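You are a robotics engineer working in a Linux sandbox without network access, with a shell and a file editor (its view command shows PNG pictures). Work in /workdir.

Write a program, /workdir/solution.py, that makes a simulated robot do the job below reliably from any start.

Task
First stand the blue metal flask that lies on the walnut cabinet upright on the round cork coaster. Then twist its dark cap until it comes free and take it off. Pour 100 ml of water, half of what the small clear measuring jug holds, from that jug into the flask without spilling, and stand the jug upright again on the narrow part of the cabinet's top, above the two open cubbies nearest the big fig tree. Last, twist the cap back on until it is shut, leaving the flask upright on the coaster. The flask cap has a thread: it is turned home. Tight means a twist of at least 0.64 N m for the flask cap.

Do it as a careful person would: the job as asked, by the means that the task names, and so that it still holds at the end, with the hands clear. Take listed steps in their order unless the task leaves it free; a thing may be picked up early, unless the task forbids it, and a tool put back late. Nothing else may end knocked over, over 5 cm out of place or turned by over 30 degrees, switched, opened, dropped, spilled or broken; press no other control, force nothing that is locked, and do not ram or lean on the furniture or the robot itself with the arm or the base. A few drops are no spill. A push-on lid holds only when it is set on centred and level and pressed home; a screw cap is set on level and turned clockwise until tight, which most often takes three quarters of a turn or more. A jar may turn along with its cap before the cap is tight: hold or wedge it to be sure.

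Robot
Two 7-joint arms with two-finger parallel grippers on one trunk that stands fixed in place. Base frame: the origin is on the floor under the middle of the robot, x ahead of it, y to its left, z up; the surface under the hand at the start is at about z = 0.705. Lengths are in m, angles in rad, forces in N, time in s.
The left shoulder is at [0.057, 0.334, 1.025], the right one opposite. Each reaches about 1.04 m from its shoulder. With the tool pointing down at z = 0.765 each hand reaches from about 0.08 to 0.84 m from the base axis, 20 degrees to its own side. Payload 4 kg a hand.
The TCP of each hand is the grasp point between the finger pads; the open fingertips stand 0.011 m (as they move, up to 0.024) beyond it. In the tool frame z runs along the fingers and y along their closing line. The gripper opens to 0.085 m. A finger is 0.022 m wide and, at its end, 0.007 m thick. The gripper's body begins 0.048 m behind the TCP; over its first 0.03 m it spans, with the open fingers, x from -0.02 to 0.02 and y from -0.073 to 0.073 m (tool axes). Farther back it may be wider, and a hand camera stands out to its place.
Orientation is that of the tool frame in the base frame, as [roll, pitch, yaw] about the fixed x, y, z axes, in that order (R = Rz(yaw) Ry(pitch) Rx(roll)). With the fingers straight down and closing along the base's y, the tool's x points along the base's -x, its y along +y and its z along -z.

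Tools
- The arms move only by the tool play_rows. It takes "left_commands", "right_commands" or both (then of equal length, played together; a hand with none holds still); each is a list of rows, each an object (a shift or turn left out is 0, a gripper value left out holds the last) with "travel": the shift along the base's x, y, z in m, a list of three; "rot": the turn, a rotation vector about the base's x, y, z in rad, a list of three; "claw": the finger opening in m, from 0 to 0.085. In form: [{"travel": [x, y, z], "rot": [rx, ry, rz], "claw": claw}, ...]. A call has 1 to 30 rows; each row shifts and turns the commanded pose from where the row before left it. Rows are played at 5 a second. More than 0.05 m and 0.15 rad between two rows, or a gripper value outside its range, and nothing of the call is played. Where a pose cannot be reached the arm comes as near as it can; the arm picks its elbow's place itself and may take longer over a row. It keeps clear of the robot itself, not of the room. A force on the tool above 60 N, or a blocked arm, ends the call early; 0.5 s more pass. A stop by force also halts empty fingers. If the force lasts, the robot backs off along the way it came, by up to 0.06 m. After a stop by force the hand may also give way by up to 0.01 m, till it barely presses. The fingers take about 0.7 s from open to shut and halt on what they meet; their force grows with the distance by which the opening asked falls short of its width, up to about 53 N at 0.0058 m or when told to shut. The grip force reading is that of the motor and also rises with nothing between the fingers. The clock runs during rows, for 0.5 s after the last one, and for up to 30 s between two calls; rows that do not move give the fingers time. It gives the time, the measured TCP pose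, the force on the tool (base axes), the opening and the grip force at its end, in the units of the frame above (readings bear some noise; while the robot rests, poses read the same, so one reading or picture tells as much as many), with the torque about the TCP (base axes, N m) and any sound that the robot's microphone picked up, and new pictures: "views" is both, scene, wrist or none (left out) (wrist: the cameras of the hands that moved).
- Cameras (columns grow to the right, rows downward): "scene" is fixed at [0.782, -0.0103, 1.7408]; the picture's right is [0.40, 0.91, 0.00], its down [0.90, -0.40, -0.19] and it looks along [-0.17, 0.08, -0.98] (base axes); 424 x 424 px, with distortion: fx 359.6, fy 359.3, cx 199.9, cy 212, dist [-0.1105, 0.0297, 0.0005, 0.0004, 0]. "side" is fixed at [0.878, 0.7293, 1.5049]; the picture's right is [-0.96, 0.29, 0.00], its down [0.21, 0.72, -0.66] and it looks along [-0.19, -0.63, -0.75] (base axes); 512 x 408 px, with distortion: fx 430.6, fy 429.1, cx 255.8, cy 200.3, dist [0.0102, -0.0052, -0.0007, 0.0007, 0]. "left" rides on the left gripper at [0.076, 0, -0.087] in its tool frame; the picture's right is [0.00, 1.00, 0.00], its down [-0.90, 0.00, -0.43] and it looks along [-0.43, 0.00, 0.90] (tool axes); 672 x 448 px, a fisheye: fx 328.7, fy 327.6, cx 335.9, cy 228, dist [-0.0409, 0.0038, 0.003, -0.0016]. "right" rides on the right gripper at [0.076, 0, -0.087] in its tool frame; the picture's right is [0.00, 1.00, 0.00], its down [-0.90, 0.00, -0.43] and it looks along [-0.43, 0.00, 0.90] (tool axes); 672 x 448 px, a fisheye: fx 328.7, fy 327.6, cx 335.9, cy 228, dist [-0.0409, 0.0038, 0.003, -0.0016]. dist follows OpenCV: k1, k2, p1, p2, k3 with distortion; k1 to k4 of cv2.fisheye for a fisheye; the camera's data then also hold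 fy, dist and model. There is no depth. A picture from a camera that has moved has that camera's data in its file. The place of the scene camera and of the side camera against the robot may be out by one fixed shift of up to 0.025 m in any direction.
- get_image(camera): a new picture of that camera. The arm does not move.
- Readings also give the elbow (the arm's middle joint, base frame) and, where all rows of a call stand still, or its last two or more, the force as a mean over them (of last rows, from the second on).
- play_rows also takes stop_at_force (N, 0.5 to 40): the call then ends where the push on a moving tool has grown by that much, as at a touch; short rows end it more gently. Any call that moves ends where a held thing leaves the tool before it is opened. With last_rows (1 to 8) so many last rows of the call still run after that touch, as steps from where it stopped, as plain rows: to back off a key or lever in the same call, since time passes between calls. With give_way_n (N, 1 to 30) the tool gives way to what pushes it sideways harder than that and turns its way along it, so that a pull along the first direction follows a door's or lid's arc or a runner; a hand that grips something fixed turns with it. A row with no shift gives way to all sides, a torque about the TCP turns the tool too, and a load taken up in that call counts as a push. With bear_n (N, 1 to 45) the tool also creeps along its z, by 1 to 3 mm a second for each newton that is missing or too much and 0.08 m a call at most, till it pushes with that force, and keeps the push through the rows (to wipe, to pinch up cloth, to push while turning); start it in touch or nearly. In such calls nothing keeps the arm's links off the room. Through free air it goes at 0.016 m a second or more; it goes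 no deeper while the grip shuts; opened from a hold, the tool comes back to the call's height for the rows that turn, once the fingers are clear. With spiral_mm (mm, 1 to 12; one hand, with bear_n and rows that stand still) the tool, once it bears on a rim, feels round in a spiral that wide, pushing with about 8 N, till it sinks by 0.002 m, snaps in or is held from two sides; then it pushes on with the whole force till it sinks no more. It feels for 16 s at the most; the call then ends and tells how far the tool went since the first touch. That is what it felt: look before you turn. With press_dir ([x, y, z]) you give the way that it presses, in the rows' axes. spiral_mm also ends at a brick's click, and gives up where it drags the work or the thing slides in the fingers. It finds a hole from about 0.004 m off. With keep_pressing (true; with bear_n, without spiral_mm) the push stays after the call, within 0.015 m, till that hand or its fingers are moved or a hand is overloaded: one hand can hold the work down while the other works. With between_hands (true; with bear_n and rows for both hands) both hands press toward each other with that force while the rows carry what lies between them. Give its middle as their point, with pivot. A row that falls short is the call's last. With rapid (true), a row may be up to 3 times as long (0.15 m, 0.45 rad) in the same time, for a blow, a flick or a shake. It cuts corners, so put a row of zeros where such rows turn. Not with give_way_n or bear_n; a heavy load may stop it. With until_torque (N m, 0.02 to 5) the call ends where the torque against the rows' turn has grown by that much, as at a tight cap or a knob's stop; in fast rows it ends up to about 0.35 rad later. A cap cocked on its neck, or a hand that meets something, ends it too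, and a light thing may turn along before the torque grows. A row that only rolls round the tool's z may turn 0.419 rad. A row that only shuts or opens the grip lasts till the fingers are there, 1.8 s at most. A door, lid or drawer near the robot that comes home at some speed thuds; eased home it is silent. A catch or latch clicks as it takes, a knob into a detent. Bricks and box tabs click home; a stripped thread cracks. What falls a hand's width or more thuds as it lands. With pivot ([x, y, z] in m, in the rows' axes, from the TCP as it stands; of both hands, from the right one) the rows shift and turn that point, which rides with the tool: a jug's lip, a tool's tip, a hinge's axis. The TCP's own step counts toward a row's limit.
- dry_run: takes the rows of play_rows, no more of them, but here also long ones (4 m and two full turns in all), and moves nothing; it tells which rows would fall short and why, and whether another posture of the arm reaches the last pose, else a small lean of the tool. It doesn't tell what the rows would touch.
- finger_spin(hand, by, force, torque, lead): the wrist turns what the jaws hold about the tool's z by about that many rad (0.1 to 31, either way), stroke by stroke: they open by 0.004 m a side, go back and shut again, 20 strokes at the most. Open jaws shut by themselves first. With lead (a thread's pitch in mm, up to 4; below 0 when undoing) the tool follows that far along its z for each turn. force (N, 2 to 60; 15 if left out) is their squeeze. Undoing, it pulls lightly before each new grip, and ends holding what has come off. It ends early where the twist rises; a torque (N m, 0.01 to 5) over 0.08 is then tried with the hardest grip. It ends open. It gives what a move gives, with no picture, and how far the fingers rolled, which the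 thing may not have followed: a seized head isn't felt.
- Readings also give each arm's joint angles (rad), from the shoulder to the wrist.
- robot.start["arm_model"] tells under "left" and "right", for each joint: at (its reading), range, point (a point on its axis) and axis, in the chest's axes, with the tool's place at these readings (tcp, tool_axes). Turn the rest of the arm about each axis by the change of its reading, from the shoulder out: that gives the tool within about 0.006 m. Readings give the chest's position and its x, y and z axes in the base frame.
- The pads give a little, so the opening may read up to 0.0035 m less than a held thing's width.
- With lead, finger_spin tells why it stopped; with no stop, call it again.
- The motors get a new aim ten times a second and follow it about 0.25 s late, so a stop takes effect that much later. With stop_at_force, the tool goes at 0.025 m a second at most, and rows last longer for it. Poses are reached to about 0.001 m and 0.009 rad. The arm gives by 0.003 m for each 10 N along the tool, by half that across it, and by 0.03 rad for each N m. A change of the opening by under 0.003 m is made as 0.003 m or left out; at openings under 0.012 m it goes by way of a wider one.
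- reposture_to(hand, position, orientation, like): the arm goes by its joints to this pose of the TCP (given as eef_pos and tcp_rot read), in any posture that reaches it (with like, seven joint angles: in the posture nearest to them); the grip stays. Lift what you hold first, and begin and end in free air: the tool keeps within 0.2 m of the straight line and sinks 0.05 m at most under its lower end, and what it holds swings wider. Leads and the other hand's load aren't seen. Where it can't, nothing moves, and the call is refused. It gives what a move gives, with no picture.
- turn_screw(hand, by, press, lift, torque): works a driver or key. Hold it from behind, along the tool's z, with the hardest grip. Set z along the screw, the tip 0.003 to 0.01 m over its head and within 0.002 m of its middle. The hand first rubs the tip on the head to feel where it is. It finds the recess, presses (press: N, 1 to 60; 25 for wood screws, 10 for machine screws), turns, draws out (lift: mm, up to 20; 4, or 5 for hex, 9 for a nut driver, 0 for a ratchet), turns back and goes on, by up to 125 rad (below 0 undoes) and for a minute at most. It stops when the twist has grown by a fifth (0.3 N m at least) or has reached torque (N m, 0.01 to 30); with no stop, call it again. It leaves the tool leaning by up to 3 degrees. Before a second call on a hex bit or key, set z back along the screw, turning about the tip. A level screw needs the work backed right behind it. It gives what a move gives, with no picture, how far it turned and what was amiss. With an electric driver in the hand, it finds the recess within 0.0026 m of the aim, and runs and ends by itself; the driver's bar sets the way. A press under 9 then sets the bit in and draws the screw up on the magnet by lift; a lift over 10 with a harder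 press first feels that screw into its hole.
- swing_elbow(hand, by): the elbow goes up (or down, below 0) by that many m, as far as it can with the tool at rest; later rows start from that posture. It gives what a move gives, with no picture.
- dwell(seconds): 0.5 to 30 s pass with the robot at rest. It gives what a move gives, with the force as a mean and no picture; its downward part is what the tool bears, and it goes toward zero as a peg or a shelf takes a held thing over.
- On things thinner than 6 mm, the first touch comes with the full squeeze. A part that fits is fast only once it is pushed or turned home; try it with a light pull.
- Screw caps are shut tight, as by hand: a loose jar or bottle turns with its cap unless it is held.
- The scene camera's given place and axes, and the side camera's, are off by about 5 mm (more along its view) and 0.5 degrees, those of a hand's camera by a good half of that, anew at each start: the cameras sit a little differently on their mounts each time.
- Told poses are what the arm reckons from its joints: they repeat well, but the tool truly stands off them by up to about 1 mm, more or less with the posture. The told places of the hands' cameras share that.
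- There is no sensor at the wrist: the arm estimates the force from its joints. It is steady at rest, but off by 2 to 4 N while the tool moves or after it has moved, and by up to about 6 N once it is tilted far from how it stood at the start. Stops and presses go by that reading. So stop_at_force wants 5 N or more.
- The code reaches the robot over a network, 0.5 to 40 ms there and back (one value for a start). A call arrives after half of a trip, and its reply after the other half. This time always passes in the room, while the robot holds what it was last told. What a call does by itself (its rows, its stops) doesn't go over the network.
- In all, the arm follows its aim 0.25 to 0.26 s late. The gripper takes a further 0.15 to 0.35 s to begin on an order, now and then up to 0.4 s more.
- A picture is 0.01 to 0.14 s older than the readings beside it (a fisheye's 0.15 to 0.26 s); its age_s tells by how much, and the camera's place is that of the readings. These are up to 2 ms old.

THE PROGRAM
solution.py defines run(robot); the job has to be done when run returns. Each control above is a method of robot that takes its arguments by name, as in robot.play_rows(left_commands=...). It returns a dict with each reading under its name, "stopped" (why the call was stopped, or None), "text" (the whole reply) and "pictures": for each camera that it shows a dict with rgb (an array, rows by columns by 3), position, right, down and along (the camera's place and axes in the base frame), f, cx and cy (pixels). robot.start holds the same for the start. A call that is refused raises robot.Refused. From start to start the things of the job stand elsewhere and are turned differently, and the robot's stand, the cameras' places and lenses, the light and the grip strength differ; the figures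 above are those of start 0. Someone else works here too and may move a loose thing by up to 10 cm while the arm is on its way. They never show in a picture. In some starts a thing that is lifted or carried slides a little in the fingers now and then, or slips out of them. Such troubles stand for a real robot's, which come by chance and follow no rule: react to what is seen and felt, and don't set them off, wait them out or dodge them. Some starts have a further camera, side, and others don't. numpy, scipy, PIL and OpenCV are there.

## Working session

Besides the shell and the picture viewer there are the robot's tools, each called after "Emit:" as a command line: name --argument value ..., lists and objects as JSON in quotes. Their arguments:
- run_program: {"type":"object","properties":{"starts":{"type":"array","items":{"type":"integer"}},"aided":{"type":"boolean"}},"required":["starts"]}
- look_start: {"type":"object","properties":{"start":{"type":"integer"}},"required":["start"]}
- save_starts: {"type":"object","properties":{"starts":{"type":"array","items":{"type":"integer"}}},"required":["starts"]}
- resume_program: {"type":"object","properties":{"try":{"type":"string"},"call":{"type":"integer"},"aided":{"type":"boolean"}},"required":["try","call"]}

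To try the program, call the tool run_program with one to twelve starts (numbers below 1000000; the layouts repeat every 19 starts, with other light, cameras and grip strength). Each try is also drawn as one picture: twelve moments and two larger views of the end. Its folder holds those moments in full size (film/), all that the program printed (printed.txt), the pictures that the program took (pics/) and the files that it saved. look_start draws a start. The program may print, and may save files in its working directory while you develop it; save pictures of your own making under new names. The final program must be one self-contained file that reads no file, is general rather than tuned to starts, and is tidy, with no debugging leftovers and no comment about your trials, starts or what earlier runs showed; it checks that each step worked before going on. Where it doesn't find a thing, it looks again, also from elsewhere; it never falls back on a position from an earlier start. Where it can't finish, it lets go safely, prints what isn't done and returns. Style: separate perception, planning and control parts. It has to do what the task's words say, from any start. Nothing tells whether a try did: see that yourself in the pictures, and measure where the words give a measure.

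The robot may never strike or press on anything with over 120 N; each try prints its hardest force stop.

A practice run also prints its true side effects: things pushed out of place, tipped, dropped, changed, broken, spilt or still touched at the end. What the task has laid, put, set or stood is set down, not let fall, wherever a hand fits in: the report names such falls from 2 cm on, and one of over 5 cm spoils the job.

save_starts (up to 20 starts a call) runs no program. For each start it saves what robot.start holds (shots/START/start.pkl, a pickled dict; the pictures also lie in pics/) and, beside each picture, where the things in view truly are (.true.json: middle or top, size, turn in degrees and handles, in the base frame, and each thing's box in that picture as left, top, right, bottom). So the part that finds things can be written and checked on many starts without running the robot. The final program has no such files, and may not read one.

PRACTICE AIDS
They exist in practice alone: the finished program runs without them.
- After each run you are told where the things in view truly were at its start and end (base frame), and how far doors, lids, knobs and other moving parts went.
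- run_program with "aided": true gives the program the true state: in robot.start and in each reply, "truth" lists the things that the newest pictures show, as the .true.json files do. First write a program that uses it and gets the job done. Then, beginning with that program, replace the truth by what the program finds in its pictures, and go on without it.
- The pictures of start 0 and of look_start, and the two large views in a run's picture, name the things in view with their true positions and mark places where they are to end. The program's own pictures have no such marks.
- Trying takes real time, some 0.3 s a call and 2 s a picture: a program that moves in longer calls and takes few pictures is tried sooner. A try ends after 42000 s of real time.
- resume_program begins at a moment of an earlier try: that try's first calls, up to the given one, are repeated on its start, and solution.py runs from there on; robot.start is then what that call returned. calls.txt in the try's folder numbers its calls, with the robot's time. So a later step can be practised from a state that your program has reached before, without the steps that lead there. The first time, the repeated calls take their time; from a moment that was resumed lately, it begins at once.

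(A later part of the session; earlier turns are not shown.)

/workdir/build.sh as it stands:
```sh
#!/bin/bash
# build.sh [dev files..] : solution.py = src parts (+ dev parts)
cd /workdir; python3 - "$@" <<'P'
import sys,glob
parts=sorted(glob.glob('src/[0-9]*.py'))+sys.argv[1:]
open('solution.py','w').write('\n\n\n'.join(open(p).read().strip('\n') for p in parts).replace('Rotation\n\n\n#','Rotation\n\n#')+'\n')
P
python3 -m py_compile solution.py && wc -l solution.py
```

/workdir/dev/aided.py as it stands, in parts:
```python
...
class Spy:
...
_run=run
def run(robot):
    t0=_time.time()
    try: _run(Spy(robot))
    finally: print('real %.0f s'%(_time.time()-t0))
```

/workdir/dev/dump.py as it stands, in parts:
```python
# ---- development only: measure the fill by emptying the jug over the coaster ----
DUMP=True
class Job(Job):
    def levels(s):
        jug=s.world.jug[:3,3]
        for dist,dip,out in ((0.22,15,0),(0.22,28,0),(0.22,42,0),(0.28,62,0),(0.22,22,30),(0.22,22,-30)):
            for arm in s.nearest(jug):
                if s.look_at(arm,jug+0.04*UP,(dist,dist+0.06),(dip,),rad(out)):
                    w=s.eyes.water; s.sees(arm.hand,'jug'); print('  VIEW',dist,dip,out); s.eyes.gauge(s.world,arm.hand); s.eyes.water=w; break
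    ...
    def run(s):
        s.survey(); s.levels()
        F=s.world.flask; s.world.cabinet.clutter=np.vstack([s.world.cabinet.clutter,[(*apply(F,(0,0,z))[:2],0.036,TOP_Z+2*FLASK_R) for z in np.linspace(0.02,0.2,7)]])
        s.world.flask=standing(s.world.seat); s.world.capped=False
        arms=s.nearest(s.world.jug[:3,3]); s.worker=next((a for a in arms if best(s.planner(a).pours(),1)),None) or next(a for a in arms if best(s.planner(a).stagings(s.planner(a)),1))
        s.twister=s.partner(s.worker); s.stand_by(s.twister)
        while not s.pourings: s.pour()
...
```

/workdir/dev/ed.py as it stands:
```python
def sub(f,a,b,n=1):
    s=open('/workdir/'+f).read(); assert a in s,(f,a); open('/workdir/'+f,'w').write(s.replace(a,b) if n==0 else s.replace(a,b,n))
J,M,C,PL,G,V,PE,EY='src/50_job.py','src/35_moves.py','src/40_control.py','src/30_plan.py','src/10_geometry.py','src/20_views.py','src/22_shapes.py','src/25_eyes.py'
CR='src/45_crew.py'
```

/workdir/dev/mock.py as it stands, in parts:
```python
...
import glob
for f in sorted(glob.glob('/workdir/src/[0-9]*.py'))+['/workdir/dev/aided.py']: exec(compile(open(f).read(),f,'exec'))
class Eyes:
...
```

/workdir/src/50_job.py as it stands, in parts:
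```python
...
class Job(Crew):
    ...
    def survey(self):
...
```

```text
  #71 t138.4 play r n15 [0.9468, -0.0362, 1.1084] o0.0096 F[0.4, -2.3, -5.0] M[0.25, -0.48, 0.41] q[0.36, 1.26, -0.72, 0.68, -0.7, -1.05, 3.0] | lag[0, 0, 1] HELD jug d[0, -2, 2] dt0 dy-2 | jug[0.953, -0.063, 1.03] y84 t100
  #72 t141.4 dwel r n0 [0.9469, -0.0366, 1.1083] o0.0096 F[0.4, -2.3, -4.9] M[0.25, -0.47, 0.41] q[0.36, 1.26, -0.72, 0.68, -0.7, -1.05, 3.0] | HELD jug d[1, -2, 2] dt0 dy-2 |
  lean 99.72887074500167
  look28 track jug right ok 0.49 n161 lean 99.7 slide [0, 0, 1] a0.3 ERR [-1, 1, -1] dt-0.3 dy2 (19.0s)
  #76 t150.7 play r n30 [0.9357, -0.2374, 0.9142] o0.0096 F[0.1, -1.2, -3.5] M[0.2, -0.27, 0.32] q[-0.28, 1.5, -1.21, 1.28, -0.19, -1.02, 1.36] | lag[1, 0, 0] HELD jug d[-1, -1, 0] dt0 dy0 | jug[0.947, -0.159, 0.892] y-93 t6
  #77 t151.6 play r n2 [0.935, -0.2405, 0.8987] o0.0096 F[0.4, -0.3, -2.5] M[0.21, -0.27, 0.34] q[-0.3, 1.54, -1.23, 1.29, -0.14, -1.0, 1.27] | lag[0, -1, 0] HELD jug d[-1, -1, 1] dt0 dy0 | jug[0.947, -0.16, 0.884] y-93 t0
real 743 s

start 68: the program ran to its end; ended at 112 s after 54 calls; force stops 0; side effects: spilled 199 ml or g; measuring jug is still touched; something was spilt; picture: runs/018_start68/film.png
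truly, at the start (base frame, m): vacuum flask middle [0.763, 0.182, 0.738], turned 96.0 degrees; coaster middle [0.838, 0.059, 0.708], turned -8.0 degrees; measuring jug middle [0.798, -0.085, 0.777], turned -172.0 degrees; flask cap middle [0.664, 0.172, 0.738], turned 96.0 degrees
truly, at the end (base frame, m): vacuum flask middle [0.763, 0.182, 0.738], turned 96.0 degrees; coaster middle [0.837, 0.056, 0.708], turned -8.0 degrees; measuring jug middle [0.785, -0.094, 0.887], turned -108.0 degrees; narrow walnut top top [0.81, 0.168, 0.705], turned -90.0 degrees; dark cloth middle [0.804, -0.403, 0.721], its own corners [[0.783, -0.383, 0.706], [0.733, -0.44, 0.721], [0.861, -0.51, 0.706], [0.863, -0.363, 0.706]], 37% lying open; flask cap middle [0.664, 0.172, 0.738], turned 96.0 degrees
1.73] | lag[0, 0, 1] jug[0.799, -0.09, 0.778] y-170 t0
  #38 t71.3 play l n5 [0.7117, -0.0922, 0.8235] o0.0099 F[0.6, -0.5, -6.0] M[0.08, 0.44, -0.07] q[-0.08, 1.36, -0.86, 1.08, -0.35, 0.55, 1.69] | lag[0, 0, 1] HELD jug d[2, 0, 4] dt0 dy1 | jug[0.793, -0.09, 0.807] y-170 t0
  look23 track jug left ok 0.54 n305 lean 0.4 slide [3, -1, 7] a1.6 ERR [0, 0, 1] dt0.4 dy0 (7.6s)
  #42 t76.3 repo r n0 [0.6879, -0.2889, 1.2181] o0.0853 F[-2.2, 3.0, -1.6] M[-0.24, -0.4, -0.27] q[-0.46, 0.87, -1.74, 0.67, -2.09, -1.7, 0.87] | jug[0.793, -0.09, 0.806] y-170 t1
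  #43 t80.9 repo r n0 [0.8071, -0.3558, 1.5885] o0.0853 F[-3.0, 1.6, -3.0] M[0.21, -0.61, -0.21] q[-0.68, 0.71, -1.52, 0.97, -0.88, -0.34, 0.64] |
  #44 t85.1 repo r n0 [0.6413, -0.1663, 1.291] o0.0853 F[-1.9, -1.1, 0.4] M[0.01, -0.14, -0.18] q[-0.88, 0.69, -1.63, 1.27, 0.29, 0.85, 0.79] | jug[0.793, -0.09, 0.807] y-170 t1
  #45 t86.5 repo r n0 [0.6847, -0.2183, 1.2059] o0.0853 F[-1.9, 1.9, 0.7] M[-0.26, 0.0, -0.46] q[-0.88, 0.98, -1.62, 1.27, 0.27, 0.85, 0.81] |
  #46 t91.5 play l n21 [0.7472, -0.1659, 0.9025] o0.0099 F[0.7, 0.7, -3.1] M[0.08, 0.23, -0.05] q[0.43, 1.12, -0.7, 1.26, -1.03, -0.76, 1.34] | lag[0, 0, 1] HELD jug d[0, 1, 0] dt0 dy0 | jug[0.785, -0.094, 0.886] y-109 t1
  #47 t95.4 play l n17 [0.7777, -0.0783, 1.0397] o0.0099 F[2.8, 1.4, -3.9] M[0.27, 0.08, -0.33] q[-0.18, 1.18, -1.27, 1.44, -0.64, -0.38, 0.71] | lag[1, 0, 2] HELD jug d[0, 1, 0] dt0 dy0 | jug[0.8, -0.051, 0.965] y-110 t55
  #48 t98.9 play l n15 [0.8143, 0.0312, 1.1083] o0.0099 F[1.3, -0.2, -3.1] M[0.34, -0.05, 0.19] q[-0.43, 1.61, -1.76, 1.42, -0.5, -0.17, 0.48] | lag[0, 0, 0] HELD jug d[0, 1, 0] dt0 dy1 | coaster[0.837, 0.056, 0.708] y-8 t0 jug[0.817, -0.001, 1.032] y74 t100
  #49 t101.9 dwel r n0 [0.6847, -0.2183, 1.2061] o0.0853 F[-1.4, 1.0, -0.6] M[-0.06, -0.07, -0.36] q[-0.88, 0.98, -1.61, 1.27, 0.27, 0.85, 0.81] | jug[0.816, -0.001, 1.033] y73 t100
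  lean 100.12658122818787
  look24 track jug left ok 0.48 n181 lean 100.1 slide [-1, 0, -1] a0.8 ERR [0, -1, 1] dt0.1 dy3 (19.1s)
  #53 t111.0 play l n30 [0.7492, -0.1635, 0.9186] o0.0099 F[3.2, -0.5, -1.7] M[0.33, 0.24, -0.06] q[0.41, 1.07, -0.67, 1.27, -1.06, -0.68, 1.26] | lag[0, 0, 1] HELD jug d[0, 0, -1] dt0 dy0 | jug[0.785, -0.092, 0.895] y-108 t6
  #54 t111.9 play l n2 [0.7483, -0.1666, 0.9037] o0.0099 F[2.3, -1.1, -0.1] M[0.42, 0.39, 0.16] q[0.46, 1.09, -0.63, 1.24, -1.09, -0.73, 1.33] | lag[0, 0, 1] HELD jug d[0, 0, 0] dt0 dy1 | jug[0.785, -0.094, 0.887] y-108 t0
real 601 s

start 69: the program ran to its end; ended at 99 s after 52 calls; force stops 0; side effects: spilled 199 ml or g; measuring jug is still touched; something was spilt; picture: runs/018_start69/film.png
truly, at the start (base frame, m): vacuum flask middle [0.516, 0.704, 0.738], turned 141.0 degrees; coaster middle [0.676, 0.695, 0.708], turned -51.0 degrees; measuring jug middle [0.612, 0.522, 0.777], turned 101.0 degrees; narrow walnut top top [0.56, 0.728, 0.705], turned -45.0 degrees; flask cap middle [0.453, 0.627, 0.738], turned 141.0 degrees
truly, at the end (base frame, m): vacuum flask middle [0.516, 0.704, 0.738], turned 141.0 degrees; coaster middle [0.676, 0.696, 0.708], turned -51.0 degrees; measuring jug middle [0.595, 0.833, 0.884], turned 121.0 degrees; narrow walnut top top [0.56, 0.728, 0.705], turned -45.0 degrees; flask cap middle [0.453, 0.627, 0.738], turned 141.0 degrees
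ok21 locate jug left ok 0.59 n161 d0.29 at [0.616, 0.51, 0.705] moved [-1, 4, 0] a0 ERR [1, 2, 0] a1 (2.0s)
  look22 gauge left None level 30.0
  #37 t63.5 play l n12 [0.5911, 0.6028, 0.7929] o0.0319 F[-3.4, 2.0, -3.4] M[-0.25, -0.52, -0.34] q[-1.46, 1.59, -1.24, 2.14, 2.88, 0.86, -1.52] | lag[0, 1, 0] jug[0.616, 0.521, 0.777] y100 t0
  #38 t64.8 play l n1 [0.5909, 0.6022, 0.7933] o0.0100 F[-3.2, 0.3, -3.2] M[-0.42, -0.56, -0.38] q[-1.47, 1.59, -1.24, 2.14, 2.88, 0.86, -1.52] | lag[0, 0, 0] jug[0.616, 0.524, 0.778] y100 t0
  #39 t66.3 play l n5 [0.5878, 0.5985, 0.8228] o0.0100 F[-3.4, 1.8, -6.5] M[0.06, -0.48, -0.27] q[-1.46, 1.51, -1.28, 2.18, 2.8, 0.87, -1.53] | lag[0, 0, 0] HELD jug d[1, 1, 3] dt0 dy-2 | jug[0.613, 0.52, 0.807] y100 t0
  look23 track jug left ok 0.52 n271 lean 0.2 slide [3, -1, 6] a1.8 ERR [1, -2, 1] dt0.2 dy0 (5.7s)
  #43 t72.0 play r n10 [0.5657, 0.3628, 1.0896] o0.0852 F[0.9, -4.4, 1.2] M[-0.22, 0.32, 0.52] q[0.63, 0.89, -0.22, 1.3, -2.2, 0.66, 2.54] | lag[0, 0, -1] jug[0.613, 0.521, 0.807] y100 t0
  #44 t78.1 play l n28 [0.5443, 0.897, 0.9014] o0.0100 F[-3.4, 1.9, -5.7] M[0.15, -0.18, -0.47] q[-1.64, 1.23, -1.18, 1.64, 2.37, 0.38, -1.35] | lag[1, 0, 0] HELD jug d[-2, 2, 0] dt0 dy0 | jug[0.594, 0.832, 0.884] y120 t1
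  #45 t82.0 play l n17 [0.5891, 0.8184, 1.0366] o0.0100 F[-1.7, 1.9, -3.7] M[-0.34, 0.29, -0.14] q[-1.2, 0.87, -0.98, 1.84, 2.45, 1.08, -1.15] | lag[0, 0, 0] HELD jug d[-2, 2, 0] dt0 dy-1 | jug[0.615, 0.795, 0.96] y119 t55
  #46 t85.6 play l n15 [0.6477, 0.7186, 1.106] o0.0100 F[-3.2, 2.6, -1.3] M[-0.29, 0.35, -0.43] q[-0.72, 0.85, -0.69, 1.83, 2.51, 1.54, -0.72] | lag[1, -1, 0] HELD jug d[-1, 3, 0] dt0 dy1 | coaster[0.676, 0.696, 0.708] y-51 t0 jug[0.642, 0.75, 1.028] y-57 t100
  #47 t88.6 dwel r n0 [0.566, 0.3629, 1.0893] o0.0852 F[1.7, -3.7, 0.6] M[-0.05, 0.18, 0.52] q[0.64, 0.89, -0.21, 1.3, -2.19, 0.65, 2.54] | jug[0.642, 0.75, 1.029] y-58 t101
  lean 100.11322859053332
  look24 track jug left ok 0.52 n115 lean 100.2 slide [0, 0, 0] a0.7 ERR [0, -2, 0] dt-0.8 dy2 (17.4s)
  #51 t97.6 play l n30 [0.5451, 0.8953, 0.9154] o0.0100 F[-2.6, 2.3, -3.0] M[0.03, -0.28, -0.29] q[-1.62, 1.2, -1.18, 1.68, 2.44, 0.46, -1.39] | lag[0, 0, 0] HELD jug d[-1, 2, 1] dt0 dy0 | jug[0.595, 0.832, 0.891] y120 t6
  #52 t98.6 play l n2 [0.5444, 0.8973, 0.9007] o0.0100 F[-2.7, 1.3, -3.6] M[0.01, -0.29, -0.38] q[-1.64, 1.24, -1.19, 1.65, 2.42, 0.41, -1.4] | lag[1, 0, 0] HELD jug d[-1, 1, 1] dt0 dy0 | jug[0.595, 0.833, 0.884] y121 t1
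real 598 s

start 70: the program ran to its end; ended at 142 s after 70 calls; force stops 0; side effects: spilled 199 ml or g; measuring jug is still touched; something was spilt; picture: runs/018_start70/film.png
truly, at the start (base frame, m): vacuum flask middle [0.813, 0.082, 0.738], turned 96.0 degrees; coaster middle [0.78, -0.04, 0.708], turned -90.0 degrees; measuring jug middle [0.842, -0.205, 0.777], turned -28.0 degrees; flask cap middle [0.714, 0.072, 0.738], turned 96.0 degrees
truly, at the end (base frame, m): vacuum flask middle [0.813, 0.082, 0.738], turned 96.0 degrees; coaster middle [0.78, -0.041, 0.708], turned -90.0 degrees; measuring jug middle [0.837, -0.193, 0.887], turned -69.0 degrees; flask cap middle [0.714, 0.072, 0.738], turned 96.0 degrees; dark cloth middle [0.854, -0.503, 0.721], its own corners [[0.833, -0.483, 0.706], [0.783, -0.54, 0.721], [0.911, -0.61, 0.706], [0.913, -0.463, 0.706]], 37% lying open
RR [-1, 0, 0] a1 (2.5s)
  look26 gauge right 212.04196943152178 level 32.1
  #55 t108.7 play r n13 [0.7138, -0.416, 0.7917] o0.0320 F[-0.3, -1.6, -0.2] M[-0.11, 0.24, 0.27] q[-0.04, 1.13, -0.18, 1.98, -0.52, -1.26, 0.14] | lag[-1, 0, 0] jug[0.756, -0.346, 0.777] y-114 t0
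  #56 t110.0 play r n1 [0.7138, -0.4157, 0.7916] o0.0096 F[-0.8, -0.9, -0.1] M[0.04, 0.26, 0.33] q[-0.04, 1.13, -0.18, 1.98, -0.52, -1.26, 0.13] | lag[-1, 0, 0] jug[0.756, -0.347, 0.778] y-114 t0
  #57 t111.7 play r n5 [0.7084, -0.4161, 0.8216] o0.0096 F[2.0, -1.8, -3.7] M[-0.25, 0.52, 0.23] q[-0.05, 1.05, -0.2, 2.03, -0.54, -1.24, 0.16] | lag[-2, 0, 0] HELD jug d[1, 0, 2] dt0 dy1 | jug[0.75, -0.347, 0.807] y-114 t0
  look27 track jug right ok 0.53 n278 lean 0.5 slide [1, 0, 5] a0.5 ERR [0, 0, 2] dt0.5 dy-1 (6.1s)
  #61 t117.1 play l n6 [0.7317, 0.0511, 1.0207] o0.0853 F[1.9, 3.4, -1.8] M[-0.48, -0.19, -0.55] q[-0.53, 1.28, -1.5, 1.4, 0.74, 0.48, 0.58] | lag[0, 0, -2] jug[0.751, -0.347, 0.807] y-114 t1
  #62 t121.4 play r n19 [0.8573, -0.2708, 0.9011] o0.0096 F[-1.3, -3.0, -2.3] M[-0.53, 0.2, 0.43] q[-0.39, 1.05, -0.53, 1.54, 0.56, -0.48, 0.07] | lag[-1, -1, 0] HELD jug d[0, 0, -3] dt0 dy0 | jug[0.836, -0.193, 0.886] y-68 t1
  #63 t125.3 play r n17 [0.8235, -0.185, 1.0371] o0.0096 F[0.1, -2.3, -3.3] M[-0.37, 0.29, 0.31] q[0.41, 0.72, 0.25, 1.74, -0.18, -0.64, 0.9] | lag[-1, -1, 0] HELD jug d[0, 0, -3] dt0 dy1 | jug[0.818, -0.15, 0.963] y-67 t55
  #64 t128.8 play r n15 [0.7816, -0.0773, 1.1074] o0.0096 F[0.5, -2.8, -1.6] M[-0.27, 0.28, 0.47] q[0.95, 0.82, 0.67, 1.74, -0.59, -0.8, 1.64] | lag[-1, 0, 0] HELD jug d[-1, 0, -2] dt0 dy-4 | coaster[0.78, -0.041, 0.708] y-90 t0 jug[0.8, -0.101, 1.031] y106 t100
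  #65 t131.9 dwel r n0 [0.7815, -0.0776, 1.1074] o0.0096 F[1.0, -2.6, -1.2] M[-0.28, 0.37, 0.43] q[0.95, 0.82, 0.67, 1.74, -0.59, -0.81, 1.64] | HELD jug d[0, 0, -2] dt0 dy-4 | jug[0.8, -0.101, 1.031] y107 t100
  lean 100.09321320850688
  look28 track jug right ok 0.58 n192 lean 100.2 slide [0, 0, 0] a1.1 ERR [0, -1, 1] dt0.2 dy-1 (23.5s)
  #69 t141.1 play r n30 [0.8562, -0.2682, 0.9158] o0.0096 F[-1.1, -2.1, -1.4] M[-0.34, 0.16, 0.19] q[-0.3, 0.98, -0.41, 1.57, 0.48, -0.5, 0.1] | lag[-1, -1, 0] HELD jug d[0, 1, -1] dt0 dy0 | jug[0.837, -0.192, 0.893] y-69 t6
  #70 t142.0 play r n2 [0.857, -0.2709, 0.9012] o0.0096 F[-0.3, -1.8, -0.9] M[-0.4, 0.29, 0.32] q[-0.36, 1.03, -0.49, 1.54, 0.55, -0.48, 0.03] | lag[-1, -1, 1] HELD jug d[0, 1, -1] dt0 dy0 | jug[0.837, -0.193, 0.887] y-69 t1
real 732 s

start 71: the program ran to its end; ended at 141 s after 70 calls; force stops 0; side effects: spilled 199 ml or g; measuring jug is still touched; something was spilt; picture: runs/018_start71/film.png
truly, at the start (base frame, m): vacuum flask middle [0.813, 0.132, 0.738], turned 96.0 degrees; coaster middle [0.748, 0.0, 0.708], turned 1.0 degrees; measuring jug middle [0.891, -0.155, 0.777], turned -21.0 degrees; narrow walnut top top [0.86, 0.118, 0.705], turned -90.0 degrees; flask cap middle [0.714, 0.122, 0.738], turned 96.0 degrees
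truly, at the end (base frame, m): vacuum flask middle [0.813, 0.132, 0.738], turned 96.0 degrees; coaster middle [0.753, -0.008, 0.708], turned 2.0 degrees; measuring jug middle [0.844, -0.13, 0.886], turned -53.0 degrees; narrow walnut top top [0.86, 0.118, 0.705], turned -90.0 degrees; flask cap middle [0.714, 0.122, 0.738], turned 96.0 degrees; dark cloth middle [0.854, -0.453, 0.721], its own corners [[0.833, -0.433, 0.706], [0.783, -0.49, 0.721], [0.911, -0.56, 0.706], [0.913, -0.413, 0.706]], 37% lying open
0.53 n169 d0.28 at [0.761, -0.28, 0.705] moved [0, 0, 0] a2 ERR [0, 0, 0] a1 (2.8s)
  look26 gauge right 196.74457289774554 level 30.1
  #55 t106.9 play r n13 [0.721, -0.3668, 0.7915] o0.0320 F[0.2, -1.7, 3.8] M[0.45, 0.37, 0.13] q[0.12, 1.11, -0.07, 1.97, -0.54, -1.2, 0.05] | lag[0, 0, -1] jug[0.758, -0.293, 0.777] y-112 t0
  #56 t108.2 play r n1 [0.7219, -0.3656, 0.7917] o0.0096 F[1.6, -0.5, 3.6] M[0.39, 0.31, 0.24] q[0.12, 1.11, -0.07, 1.97, -0.55, -1.2, 0.05] | lag[1, 1, 0] jug[0.758, -0.293, 0.778] y-112 t0
  #57 t109.7 play r n5 [0.7153, -0.3661, 0.8211] o0.0096 F[1.8, -2.5, -0.9] M[0.25, 0.52, 0.25] q[0.12, 1.04, -0.07, 2.02, -0.56, -1.18, 0.07] | lag[-1, 0, -1] HELD jug d[0, 0, 2] dt0 dy0 | jug[0.752, -0.294, 0.806] y-112 t1
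  look27 track jug right ok 0.46 n254 lean 1.2 slide [0, -1, 3] a0.9 ERR [0, -1, 2] dt0.2 dy0 (6.2s)
  #61 t114.4 play l n6 [0.7034, 0.0933, 1.0227] o0.0851 F[-1.1, -0.6, -2.2] M[-0.06, -0.15, 0.19] q[2.43, -1.25, 1.62, 1.6, 0.76, 0.42, 0.54] | lag[0, 0, 0]
  #62 t120.5 play r n27 [0.8873, -0.1989, 0.9005] o0.0096 F[1.4, -2.8, -0.9] M[-0.23, 0.14, 0.42] q[-0.28, 1.13, -0.41, 1.24, 1.42, -0.49, -0.75] | lag[0, 0, -1] HELD jug d[0, 1, -2] dt0 dy0 | jug[0.845, -0.13, 0.885] y-54 t1
  #63 t124.5 play r n17 [0.8315, -0.1241, 1.0385] o0.0096 F[1.9, -3.3, -0.5] M[0.15, 0.4, 0.6] q[0.32, 0.74, 0.18, 1.66, 0.32, -0.64, 0.6] | lag[0, 1, 0] HELD jug d[0, 1, -2] dt0 dy0 | jug[0.816, -0.093, 0.964] y-54 t55
  #64 t128.0 play r n15 [0.7614, -0.0307, 1.1083] o0.0096 F[1.8, -3.9, 2.1] M[0.06, 0.51, 0.64] q[0.89, 0.77, 0.63, 1.83, -0.17, -0.92, 1.38] | lag[-1, 1, 0] HELD jug d[0, 2, -2] dt0 dy1 | coaster[0.753, -0.008, 0.708] y2 t0 jug[0.784, -0.05, 1.032] y129 t100
  #65 t131.1 dwel r n0 [0.7616, -0.0311, 1.1082] o0.0096 F[1.9, -4.0, 2.2] M[0.14, 0.54, 0.7] q[0.89, 0.77, 0.63, 1.83, -0.17, -0.92, 1.38] | HELD jug d[0, 2, -2] dt0 dy1 | jug[0.784, -0.05, 1.032] y128 t100
  lean 99.85335693507743
  look28 track jug right ok 0.60 n193 lean 99.9 slide [0, 0, -1] a0.4 ERR [0, -1, 2] dt-0.1 dy1 (18.3s)
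  #69 t140.2 play r n30 [0.8856, -0.1957, 0.9163] o0.0096 F[1.2, -1.8, 1.7] M[-0.04, 0.26, 0.45] q[-0.29, 1.1, -0.48, 1.27, 1.4, -0.42, -0.62] | lag[0, 0, 0] HELD jug d[0, 1, -2] dt0 dy0 | jug[0.843, -0.129, 0.893] y-53 t6
  #70 t141.1 play r n2 [0.8872, -0.1976, 0.9009] o0.0096 F[0.5, -3.2, 0.9] M[0.09, 0.18, 0.38] q[-0.3, 1.14, -0.47, 1.23, 1.5, -0.46, -0.79] | lag[-1, 1, -1] HELD jug d[1, 1, -2] dt0 dy0 | jug[0.844, -0.13, 0.886] y-53 t1
real 766 s

start 76: the program ran to its end; ended at 139 s after 73 calls; force stops 0; side effects: spilled 200 ml or g; measuring jug is still touched; something was spilt; picture: runs/018_start76/film.png
truly, at the start (base frame, m): vacuum flask middle [0.763, 0.182, 0.738], turned 96.0 degrees; coaster middle [0.683, 0.012, 0.708], turned -175.0 degrees; measuring jug middle [0.743, -0.153, 0.777], turned 179.0 degrees; narrow walnut top top [0.81, 0.168, 0.705], turned -90.0 degrees; flask cap middle [0.664, 0.172, 0.738], turned 96.0 degrees
truly, at the end (base frame, m): vacuum flask middle [0.763, 0.182, 0.738], turned 96.0 degrees; coaster middle [0.683, 0.011, 0.708], turned -175.0 degrees; measuring jug middle [0.762, -0.129, 0.887], turned -61.0 degrees; narrow walnut top top [0.81, 0.168, 0.705], turned -90.0 degrees; dark cloth middle [0.804, -0.403, 0.721], its own corners [[0.783, -0.383, 0.706], [0.733, -0.44, 0.721], [0.861, -0.51, 0.706], [0.863, -0.363, 0.706]], 37% lying open; flask cap middle [0.664, 0.172, 0.738], turned 96.0 degrees
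g right ok 0.57 n166 d0.29 at [0.759, -0.234, 0.705] moved [0, -2, 0] a1 ERR [1, 0, 0] a2 (2.6s)
  look26 gauge right 185.3161992793199 level 28.6
  #58 t105.0 play r n12 [0.6882, -0.2982, 0.792] o0.0321 F[-3.9, -0.6, -1.0] M[-0.2, -0.35, 0.23] q[0.26, 1.2, -0.39, 1.68, -1.21, -1.45, 0.37] | lag[0, 0, 0] jug[0.751, -0.245, 0.777] y-132 t0
  #59 t106.3 play r n1 [0.6882, -0.298, 0.7922] o0.0097 F[-1.9, -2.6, -0.3] M[0.15, -0.31, 0.26] q[0.26, 1.2, -0.39, 1.68, -1.21, -1.45, 0.36] | lag[0, 0, 0] jug[0.75, -0.246, 0.778] y-132 t0
  #60 t107.8 play r n5 [0.6834, -0.2981, 0.8218] o0.0097 F[-3.2, -1.4, -5.8] M[-0.41, -0.23, 0.19] q[0.26, 1.14, -0.4, 1.71, -1.25, -1.45, 0.4] | lag[0, 0, 0] HELD jug d[0, 0, 3] dt0 dy1 | jug[0.746, -0.247, 0.806] y-133 t1
  look27 track jug right ok 0.56 n206 lean 0.6 slide [1, 0, 4] a1.9 ERR [0, -1, -1] dt-0.4 dy-0 (5.7s)
  #64 t112.4 play l n6 [0.6362, 0.1047, 1.0231] o0.0853 F[-0.4, 0.4, 1.4] M[-0.04, 0.0, 0.09] q[-0.74, 0.99, -1.25, 1.76, -0.3, 0.28, 1.43] | lag[0, -1, 1]
  #65 t117.9 play r n24 [0.7935, -0.2011, 0.9007] o0.0100 F[-1.1, -0.6, -3.1] M[-0.2, -0.43, -0.21] q[-0.42, 1.04, -0.63, 1.73, 0.52, -0.57, 0.23] | lag[0, 1, 0] HELD jug d[0, 1, 1] dt0 dy0 | jug[0.763, -0.127, 0.885] y-60 t1
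  #66 t121.9 play r n17 [0.7474, -0.1228, 1.037] o0.0100 F[-0.3, -1.9, -4.2] M[-0.07, -0.55, 0.1] q[0.28, 0.65, -0.08, 1.96, -0.15, -0.87, 1.06] | lag[-1, 0, 0] HELD jug d[0, 1, 1] dt0 dy1 | jug[0.74, -0.088, 0.963] y-59 t55
  #67 t125.4 play r n15 [0.6897, -0.0226, 1.1082] o0.0097 F[-1.2, -1.4, -2.1] M[0.11, -0.49, -0.01] q[0.76, 0.65, 0.16, 1.98, -0.5, -1.14, 1.84] | lag[-1, 1, 0] HELD jug d[0, 1, 2] dt0 dy0 | coaster[0.683, 0.011, 0.708] y-175 t0 jug[0.714, -0.042, 1.032] y119 t100
  #68 t128.4 dwel r n0 [0.6898, -0.0229, 1.1082] o0.0097 F[-1.2, -1.5, -2.2] M[0.13, -0.47, -0.02] q[0.76, 0.65, 0.16, 1.98, -0.5, -1.14, 1.84] | HELD jug d[0, 1, 2] dt0 dy0 |
  lean 99.94302181022647
  look28 track jug right ok 0.57 n196 lean 100.2 slide [0, -1, 3] a1.2 ERR [0, -1, 1] dt0.2 dy-2 (29.8s)
  #72 t137.8 play r n30 [0.7904, -0.2015, 0.9171] o0.0097 F[-0.4, -2.2, -2.0] M[0.11, -0.28, 0.02] q[-0.35, 0.96, -0.56, 1.76, 0.43, -0.58, 0.29] | lag[0, 0, 1] HELD jug d[0, 2, -1] dt0 dy0 | jug[0.762, -0.128, 0.894] y-61 t6
  #73 t138.9 play r n2 [0.7918, -0.2038, 0.9013] o0.0097 F[-0.4, -2.3, -2.6] M[0.08, -0.54, 0.03] q[-0.42, 1.03, -0.64, 1.74, 0.48, -0.54, 0.24] | lag[0, 0, 0] HELD jug d[0, 2, -2] dt0 dy0 | jug[0.762, -0.129, 0.887] y-61 t1
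real 815 s
```

```bash
cd /workdir && python3 - <<'E'
import sys; sys.path.insert(0,'dev')
from ed import *
sub('dev/aided.py',"""    try: _run(Spy(robot))
    finally: print('real %.0f s'%(_time.time()-t0))""","""    import io,sys
    if type(robot).__name__=='Mock': return _run(Spy(robot))
    try:
        with open('log.txt','w',buffering=1) as f, contextlib.redirect_stdout(f): _run(Spy(robot))
    finally: print(' '.join(l.strip() for l in open('log.txt') if not l.startswith(('  ','STEP')))[:600],'real %.0f s'%(_time.time()-t0))""")
sub('dev/dump.py','DUMP=True','DUMP=False')
sub('dev/dump.py','s.survey(); s.levels()','s.survey()')
E
for d in runs/018_start*; do echo -n "$d "; grep -A1 "VIEW" $d/printed.txt | grep -v "^--" | paste - - | awk '{printf "%s/%s:%s ", $3,$4,substr($8,1,5)}'; echo; done; grep -h "refine" runs/018_start*/printed.txt | cut -c1-90; grep -h "look[0-9] .*flask \(left\|right\)" runs/018_start*/printed.txt | cut -c1-150; ./build.sh dev/aided.py dev/dump.py
```

```text
runs/018_start57 15/0:203.2 28/0:204.0 42/0:207.2 62/0:223.0 22/30:206.5 22/-30:205.5 
runs/018_start58 15/0:207.6 28/0:207.4 42/0:205.5 62/0:230.5 22/30:186.5 22/-30:207.0 
runs/018_start62 15/0:200.0 28/0:208.0 42/0:210.4 62/0:222.4 22/30:207.9 22/-30:207.1 
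runs/018_start64 15/0:195.9 28/0:207.6 42/0:208.9 62/0:225.2 22/30:210.0 22/-30:207.1 
runs/018_start65 15/0:200.3 28/0:210.1 42/0:213.1 62/0:226.8 22/30:206.9 22/-30:208.3 
runs/018_start66 15/0:207.3 28/0:206.8 42/0:203.4 62/0:230.2 22/30:206.7 22/-30:207.2 
runs/018_start67 15/0:208.1 28/0:206.6 42/0:205.6 62/0:229.1 22/30:207.4 22/-30:206.0 
runs/018_start68 15/0:208.8 28/0:206.8 42/0:204.3 62/0:232.7 22/30:207.1 22/-30:206.3 
runs/018_start69 15/0:208.4 28/0:208.2 42/0:209.5 62/0:225.0 22/30:207.1 22/-30:204.6 
runs/018_start70 15/0:205.3 28/0:207.5 42/0:206.2 62/0:None 22/30:204.7 22/-30:206.0 
runs/018_start71 15/0:208.0 28/0:207.9 42/0:207.2 62/0:225.9 22/30:207.1 22/-30:207.3 
runs/018_start76 15/0:203.6 28/0:205.5 42/0:210.4 62/0:221.8 22/30:206.8 22/-30:204.2 
  look8 refine cabinet [ 0.3 -0.3  0. ] scene [5.8 2.4 3.9]
  look8 refine cabinet [ 1.6 -0.4  0. ] scene [ 3.2 -5.8  3.9]
  look8 refine cabinet [-0.2 -0.4  0. ] scene [11.5 -3.4  3.9]
  look8 refine cabinet [ 1.  -0.5  0. ] scene [6.  0.4 3.4]
  look8 refine cabinet [-0.6  0.5  0. ] scene [ 9.4 -6.1 -4.4]
  look8 refine cabinet [3.3 0.7 0. ] scene [-2.3 -2.9  5.5]
  look8 refine cabinet [-1.  -5.4 -0. ] scene [ 21.3   4.5 -26.1]
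  look8 refine cabinet [-0.4  0.8  0. ] scene [ 13.8   4.7 -13.9]
  look8 refine cabinet [ 2.1 -0.1  0. ] scene [ 1.4 -2.2  2.4]
  look8 refine cabinet [3.7 0.1 0. ] scene [ 5.2 -4.8  3.4]
  look8 refine cabinet [2.2 0.4 0. ] scene [  2.  -13.6   2.4]
  look8 refine cabinet [ 0.2 -1.2 -0. ] scene [ 6.  -4.   2.6]
  look6 locate flask left ok 0.68 n146 d0.37 at [0.864, 0.193, 0.738] moved [2, -1, 0] a0 ERR [0, 1, 0] a1 (1.8s)
  look6 locate flask left ok 0.63 n109 d0.34 at [0.964, 0.091, 0.738] moved [3, -1, 0] a0 ERR [-1, -1, 0] a1 (1.9s)
  look6 locate flask left ok 0.69 n109 d0.35 at [0.913, 0.192, 0.738] moved [2, -2, 0] a0 ERR [-1, 0, 0] a1 (2.0s)
  look6 locate flask left ok 0.64 n144 d0.36 at [0.914, 0.192, 0.738] moved [1, -1, 0] a0 ERR [0, 0, 0] a1 (2.5s)
  look6 locate flask left ok 0.71 n109 d0.34 at [0.864, 0.192, 0.738] moved [3, -8, 0] a0 ERR [0, 1, 0] a1 (2.9s)
  look6 locate flask left ok 0.63 n109 d0.35 at [0.915, 0.092, 0.738] moved [2, -1, 0] a0 ERR [1, 1, 0] a1 (2.5s)
  look6 locate flask left ok 0.65 n109 d0.35 at [0.913, 0.143, 0.738] moved [9, 8, 0] a0 ERR [0, 1, 0] a0 (2.1s)
  look6 locate flask left ok 0.64 n109 d0.35 at [0.864, 0.192, 0.738] moved [5, 6, 0] a0 ERR [0, 1, 0] a0 (2.2s)
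  look6 locate flask left ok 0.68 n109 d0.34 at [0.58, 0.782, 0.738] moved [4, 0, 0] a0 ERR [0, -1, 0] a0 (2.3s)
  look6 locate flask left ok 0.61 n109 d0.35 at [0.914, 0.092, 0.738] moved [5, 0, 0] a0 ERR [0, 0, 0] a1 (2.6s)
  look6 locate flask left ok 0.66 n100 d0.34 at [0.915, 0.142, 0.738] moved [3, -3, 0] a0 ERR [1, 1, 0] a1 (2.6s)
  look6 locate flask left ok 0.66 n146 d0.36 at [0.863, 0.192, 0.738] moved [2, -1, 0] a0 ERR [-1, 0, 0] a0 (1.7s)
2326 solution.py
```

Emit:
run_program --starts '[57,58,62,64,65,66,67,68,69,70]' --aided true

```text
start 57: the program ran to its end; ended at 170 s after 92 calls; force stops 0; side effects: spilled 129 ml or g; something was spilt; picture: runs/019_start57/film.png
truly, at the start (base frame, m): vacuum flask middle [0.763, 0.182, 0.738], turned 96.0 degrees; coaster middle [0.683, 0.012, 0.708], turned -175.0 degrees; measuring jug middle [0.743, -0.153, 0.777], turned 179.0 degrees; narrow walnut top top [0.81, 0.168, 0.705], turned -90.0 degrees; flask cap middle [0.664, 0.172, 0.738], turned 96.0 degrees
truly, at the end (base frame, m): vacuum flask middle [0.763, 0.182, 0.738], turned 96.0 degrees; coaster middle [0.683, 0.012, 0.708], turned -175.0 degrees; measuring jug middle [0.751, -0.246, 0.777], turned -137.0 degrees; narrow walnut top top [0.81, 0.168, 0.705], turned -90.0 degrees; dark cloth middle [0.804, -0.403, 0.721], its own corners [[0.783, -0.383, 0.706], [0.733, -0.44, 0.721], [0.861, -0.51, 0.706], [0.863, -0.363, 0.706]], 37% lying open; flask cap middle [0.664, 0.172, 0.738], turned 96.0 degrees; pothos in a red pot middle [0.762, -0.662, 0.884], turned -90.0 degrees; plant saucer middle [0.775, -0.66, 0.714], turned -90.0 degrees
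 real 1558 s

start 58: the program ran to its end; ended at 167 s after 92 calls; force stops 0; side effects: spilled 129 ml or g; something was spilt; picture: runs/019_start58/film.png
truly, at the start (base frame, m): vacuum flask middle [0.863, 0.082, 0.738], turned 96.0 degrees; coaster middle [0.844, -0.075, 0.708], turned 179.0 degrees; measuring jug middle [0.822, -0.241, 0.777], turned -17.0 degrees; narrow walnut top top [0.91, 0.068, 0.705], turned -90.0 degrees; flask cap middle [0.764, 0.072, 0.738], turned 96.0 degrees
truly, at the end (base frame, m): vacuum flask middle [0.863, 0.082, 0.738], turned 96.0 degrees; coaster middle [0.844, -0.075, 0.708], turned 179.0 degrees; measuring jug middle [0.753, -0.394, 0.777], turned -122.0 degrees; narrow walnut top top [0.91, 0.068, 0.705], turned -90.0 degrees; dark cloth middle [0.904, -0.503, 0.721], its own corners [[0.883, -0.483, 0.706], [0.833, -0.54, 0.721], [0.961, -0.61, 0.706], [0.963, -0.463, 0.706]], 37% lying open; flask cap middle [0.764, 0.072, 0.738], turned 96.0 degrees; pothos in a red pot middle [0.862, -0.762, 0.884], turned -90.0 degrees
 real 1558 s

start 62: the program ran to its end; ended at 145 s after 73 calls; force stops 0; side effects: spilled 128 ml or g; something was spilt; picture: runs/019_start62/film.png
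truly, at the start (base frame, m): vacuum flask middle [0.813, 0.182, 0.738], turned 96.0 degrees; coaster middle [0.864, 0.033, 0.708], turned 110.0 degrees; measuring jug middle [0.803, -0.155, 0.777], turned 75.0 degrees; narrow walnut top top [0.86, 0.168, 0.705], turned -90.0 degrees; flask cap middle [0.714, 0.172, 0.738], turned 96.0 degrees
truly, at the end (base frame, m): vacuum flask middle [0.813, 0.182, 0.738], turned 96.0 degrees; coaster middle [0.864, 0.033, 0.708], turned 110.0 degrees; measuring jug middle [0.799, -0.154, 0.777], turned 77.0 degrees; narrow walnut top top [0.86, 0.168, 0.705], turned -90.0 degrees; dark cloth middle [0.854, -0.403, 0.721], its own corners [[0.833, -0.383, 0.706], [0.783, -0.44, 0.721], [0.911, -0.51, 0.706], [0.913, -0.363, 0.706]], 37% lying open; flask cap middle [0.714, 0.172, 0.738], turned 96.0 degrees
 real 1516 s

start 64: the program ran to its end; ended at 180 s after 93 calls; force stops 0; side effects: spilled 131 ml or g; something was spilt; picture: runs/019_start64/film.png
truly, at the start (base frame, m): vacuum flask middle [0.813, 0.182, 0.738], turned 96.0 degrees; coaster middle [0.749, 0.016, 0.708], turned 96.0 degrees; measuring jug middle [0.903, -0.149, 0.777], turned 71.0 degrees; narrow walnut top top [0.86, 0.168, 0.705], turned -90.0 degrees; flask cap middle [0.714, 0.172, 0.738], turned 96.0 degrees
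truly, at the end (base frame, m): vacuum flask middle [0.813, 0.182, 0.738], turned 96.0 degrees; coaster middle [0.749, 0.016, 0.708], turned 96.0 degrees; measuring jug middle [0.716, -0.274, 0.777], turned 73.0 degrees; narrow walnut top top [0.86, 0.168, 0.705], turned -90.0 degrees; dark cloth middle [0.854, -0.403, 0.721], its own corners [[0.833, -0.383, 0.706], [0.783, -0.44, 0.721], [0.911, -0.51, 0.706], [0.913, -0.363, 0.706]], 37% lying open; pothos in a red pot middle [0.812, -0.662, 0.884], turned -90.0 degrees; plant saucer middle [0.825, -0.66, 0.714], turned -90.0 degrees
truly, parts that move: carry strap turns from 0 (shut) to 170 (open) degrees: 0 at the start, 0 to 0 on the way, 0 at the end
 real 1544 s

start 65: the program ran to its end; ended at 179 s after 95 calls; force stops 0; side effects: spilled 132 ml or g; something was spilt; picture: runs/019_start65/film.png
truly, at the start (base frame, m): vacuum flask middle [0.763, 0.182, 0.738], turned 96.0 degrees; coaster middle [0.742, -0.064, 0.708], turned 119.0 degrees; measuring jug middle [0.928, -0.123, 0.777], turned 52.0 degrees; narrow walnut top top [0.81, 0.169, 0.705], turned -90.0 degrees; flask cap middle [0.664, 0.173, 0.738], turned 96.0 degrees
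truly, at the end (base frame, m): vacuum flask middle [0.763, 0.182, 0.738], turned 96.0 degrees; coaster middle [0.742, -0.064, 0.708], turned 119.0 degrees; measuring jug middle [0.661, -0.271, 0.777], turned 72.0 degrees; narrow walnut top top [0.81, 0.169, 0.705], turned -90.0 degrees; flask cap middle [0.664, 0.173, 0.738], turned 96.0 degrees; dark cloth middle [0.804, -0.403, 0.721], its own corners [[0.784, -0.383, 0.706], [0.733, -0.44, 0.721], [0.861, -0.51, 0.706], [0.863, -0.363, 0.706]], 37% lying open
 real 1512 s

start 66: the program ran to its end; ended at 171 s after 94 calls; force stops 0; side effects: spilled 130 ml or g; something was spilt; picture: runs/019_start66/film.png
truly, at the start (base frame, m): vacuum flask middle [0.813, 0.082, 0.738], turned 96.0 degrees; coaster middle [0.916, -0.034, 0.708], turned 85.0 degrees; measuring jug middle [0.854, -0.18, 0.777], turned 13.0 degrees; narrow walnut top top [0.86, 0.068, 0.705], turned -90.0 degrees; flask cap middle [0.714, 0.072, 0.738], turned 96.0 degrees
truly, at the end (base frame, m): vacuum flask middle [0.813, 0.082, 0.738], turned 96.0 degrees; coaster middle [0.916, -0.034, 0.708], turned 85.0 degrees; measuring jug middle [0.712, -0.399, 0.777], turned -100.0 degrees; narrow walnut top top [0.86, 0.068, 0.705], turned -90.0 degrees; flask cap middle [0.714, 0.072, 0.738], turned 96.0 degrees; dark cloth middle [0.854, -0.503, 0.721], its own corners [[0.833, -0.483, 0.706], [0.783, -0.54, 0.721], [0.911, -0.61, 0.706], [0.913, -0.463, 0.706]], 37% lying open; pothos in a red pot middle [0.812, -0.762, 0.884], turned -90.0 degrees
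 real 1511 s

start 67: the program ran to its end; ended at 157 s after 90 calls; force stops 0; side effects: spilled 132 ml or g; something was spilt; picture: runs/019_start67/film.png
truly, at the start (base frame, m): vacuum flask middle [0.813, 0.132, 0.738], turned 96.0 degrees; coaster middle [0.957, -0.002, 0.708], turned 113.0 degrees; measuring jug middle [0.892, -0.175, 0.777], turned 21.0 degrees; narrow walnut top top [0.86, 0.118, 0.705], turned -90.0 degrees; flask cap middle [0.714, 0.122, 0.738], turned 96.0 degrees
truly, at the end (base frame, m): vacuum flask middle [0.813, 0.132, 0.738], turned 96.0 degrees; coaster middle [0.957, -0.002, 0.708], turned 113.0 degrees; measuring jug middle [0.715, -0.351, 0.777], turned -91.0 degrees; narrow walnut top top [0.86, 0.118, 0.705], turned -90.0 degrees; dark cloth middle [0.854, -0.453, 0.721], its own corners [[0.833, -0.433, 0.706], [0.783, -0.49, 0.721], [0.911, -0.56, 0.706], [0.913, -0.413, 0.706]], 37% lying open; flask cap middle [0.714, 0.122, 0.738], turned 96.0 degrees; pothos in a red pot middle [0.812, -0.712, 0.884], turned -90.0 degrees
 real 1572 s

start 68: the program ran to its end; ended at 139 s after 70 calls; force stops 0; side effects: spilled 130 ml or g; something was spilt; picture: runs/019_start68/film.png
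truly, at the start (base frame, m): vacuum flask middle [0.763, 0.182, 0.738], turned 96.0 degrees; coaster middle [0.838, 0.059, 0.708], turned -8.0 degrees; measuring jug middle [0.798, -0.085, 0.777], turned -172.0 degrees; flask cap middle [0.664, 0.172, 0.738], turned 96.0 degrees
truly, at the end (base frame, m): vacuum flask middle [0.763, 0.182, 0.738], turned 96.0 degrees; coaster middle [0.838, 0.059, 0.708], turned -8.0 degrees; measuring jug middle [0.804, -0.084, 0.777], turned -175.0 degrees; narrow walnut top top [0.81, 0.168, 0.705], turned -90.0 degrees; flask cap middle [0.664, 0.172, 0.738], turned 96.0 degrees; dark cloth middle [0.804, -0.403, 0.721], its own corners [[0.783, -0.383, 0.706], [0.733, -0.44, 0.721], [0.861, -0.51, 0.706], [0.863, -0.363, 0.706]], 37% lying open
 real 1383 s

start 69: the program ran to its end; ended at 123 s after 69 calls; force stops 0; side effects: spilled 134 ml or g; something was spilt; picture: runs/019_start69/film.png
truly, at the start (base frame, m): vacuum flask middle [0.516, 0.704, 0.738], turned 141.0 degrees; coaster middle [0.676, 0.695, 0.708], turned -51.0 degrees; measuring jug middle [0.612, 0.522, 0.777], turned 101.0 degrees; narrow walnut top top [0.56, 0.728, 0.705], turned -45.0 degrees; flask cap middle [0.453, 0.627, 0.738], turned 141.0 degrees
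truly, at the end (base frame, m): vacuum flask middle [0.516, 0.704, 0.738], turned 141.0 degrees; coaster middle [0.676, 0.695, 0.708], turned -51.0 degrees; measuring jug middle [0.409, 0.804, 0.777], turned 127.0 degrees; narrow walnut top top [0.56, 0.728, 0.705], turned -45.0 degrees; flask cap middle [0.453, 0.627, 0.738], turned 141.0 degrees
 real 1437 s

start 70: the program ran to its end; ended at 156 s after 87 calls; force stops 0; side effects: spilled 127 ml or g; something was spilt; picture: runs/019_start70/film.png
truly, at the start (base frame, m): vacuum flask middle [0.813, 0.082, 0.738], turned 96.0 degrees; coaster middle [0.78, -0.04, 0.708], turned -90.0 degrees; measuring jug middle [0.842, -0.205, 0.777], turned -28.0 degrees; flask cap middle [0.714, 0.072, 0.738], turned 96.0 degrees
truly, at the end (base frame, m): vacuum flask middle [0.813, 0.082, 0.738], turned 96.0 degrees; coaster middle [0.78, -0.04, 0.708], turned -90.0 degrees; measuring jug middle [0.752, -0.349, 0.777], turned -121.0 degrees; narrow walnut top top [0.86, 0.068, 0.705], turned -90.0 degrees; flask cap middle [0.714, 0.072, 0.738], turned 96.0 degrees; dark cloth middle [0.854, -0.503, 0.721], its own corners [[0.833, -0.483, 0.706], [0.783, -0.54, 0.721], [0.911, -0.61, 0.706], [0.913, -0.463, 0.706]], 37% lying open
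truly, parts that move: carry strap turns from 0 (shut) to 170 (open) degrees: 0 at the start, 0 to 0 on the way, 0 at the end
 real 1466 s
```

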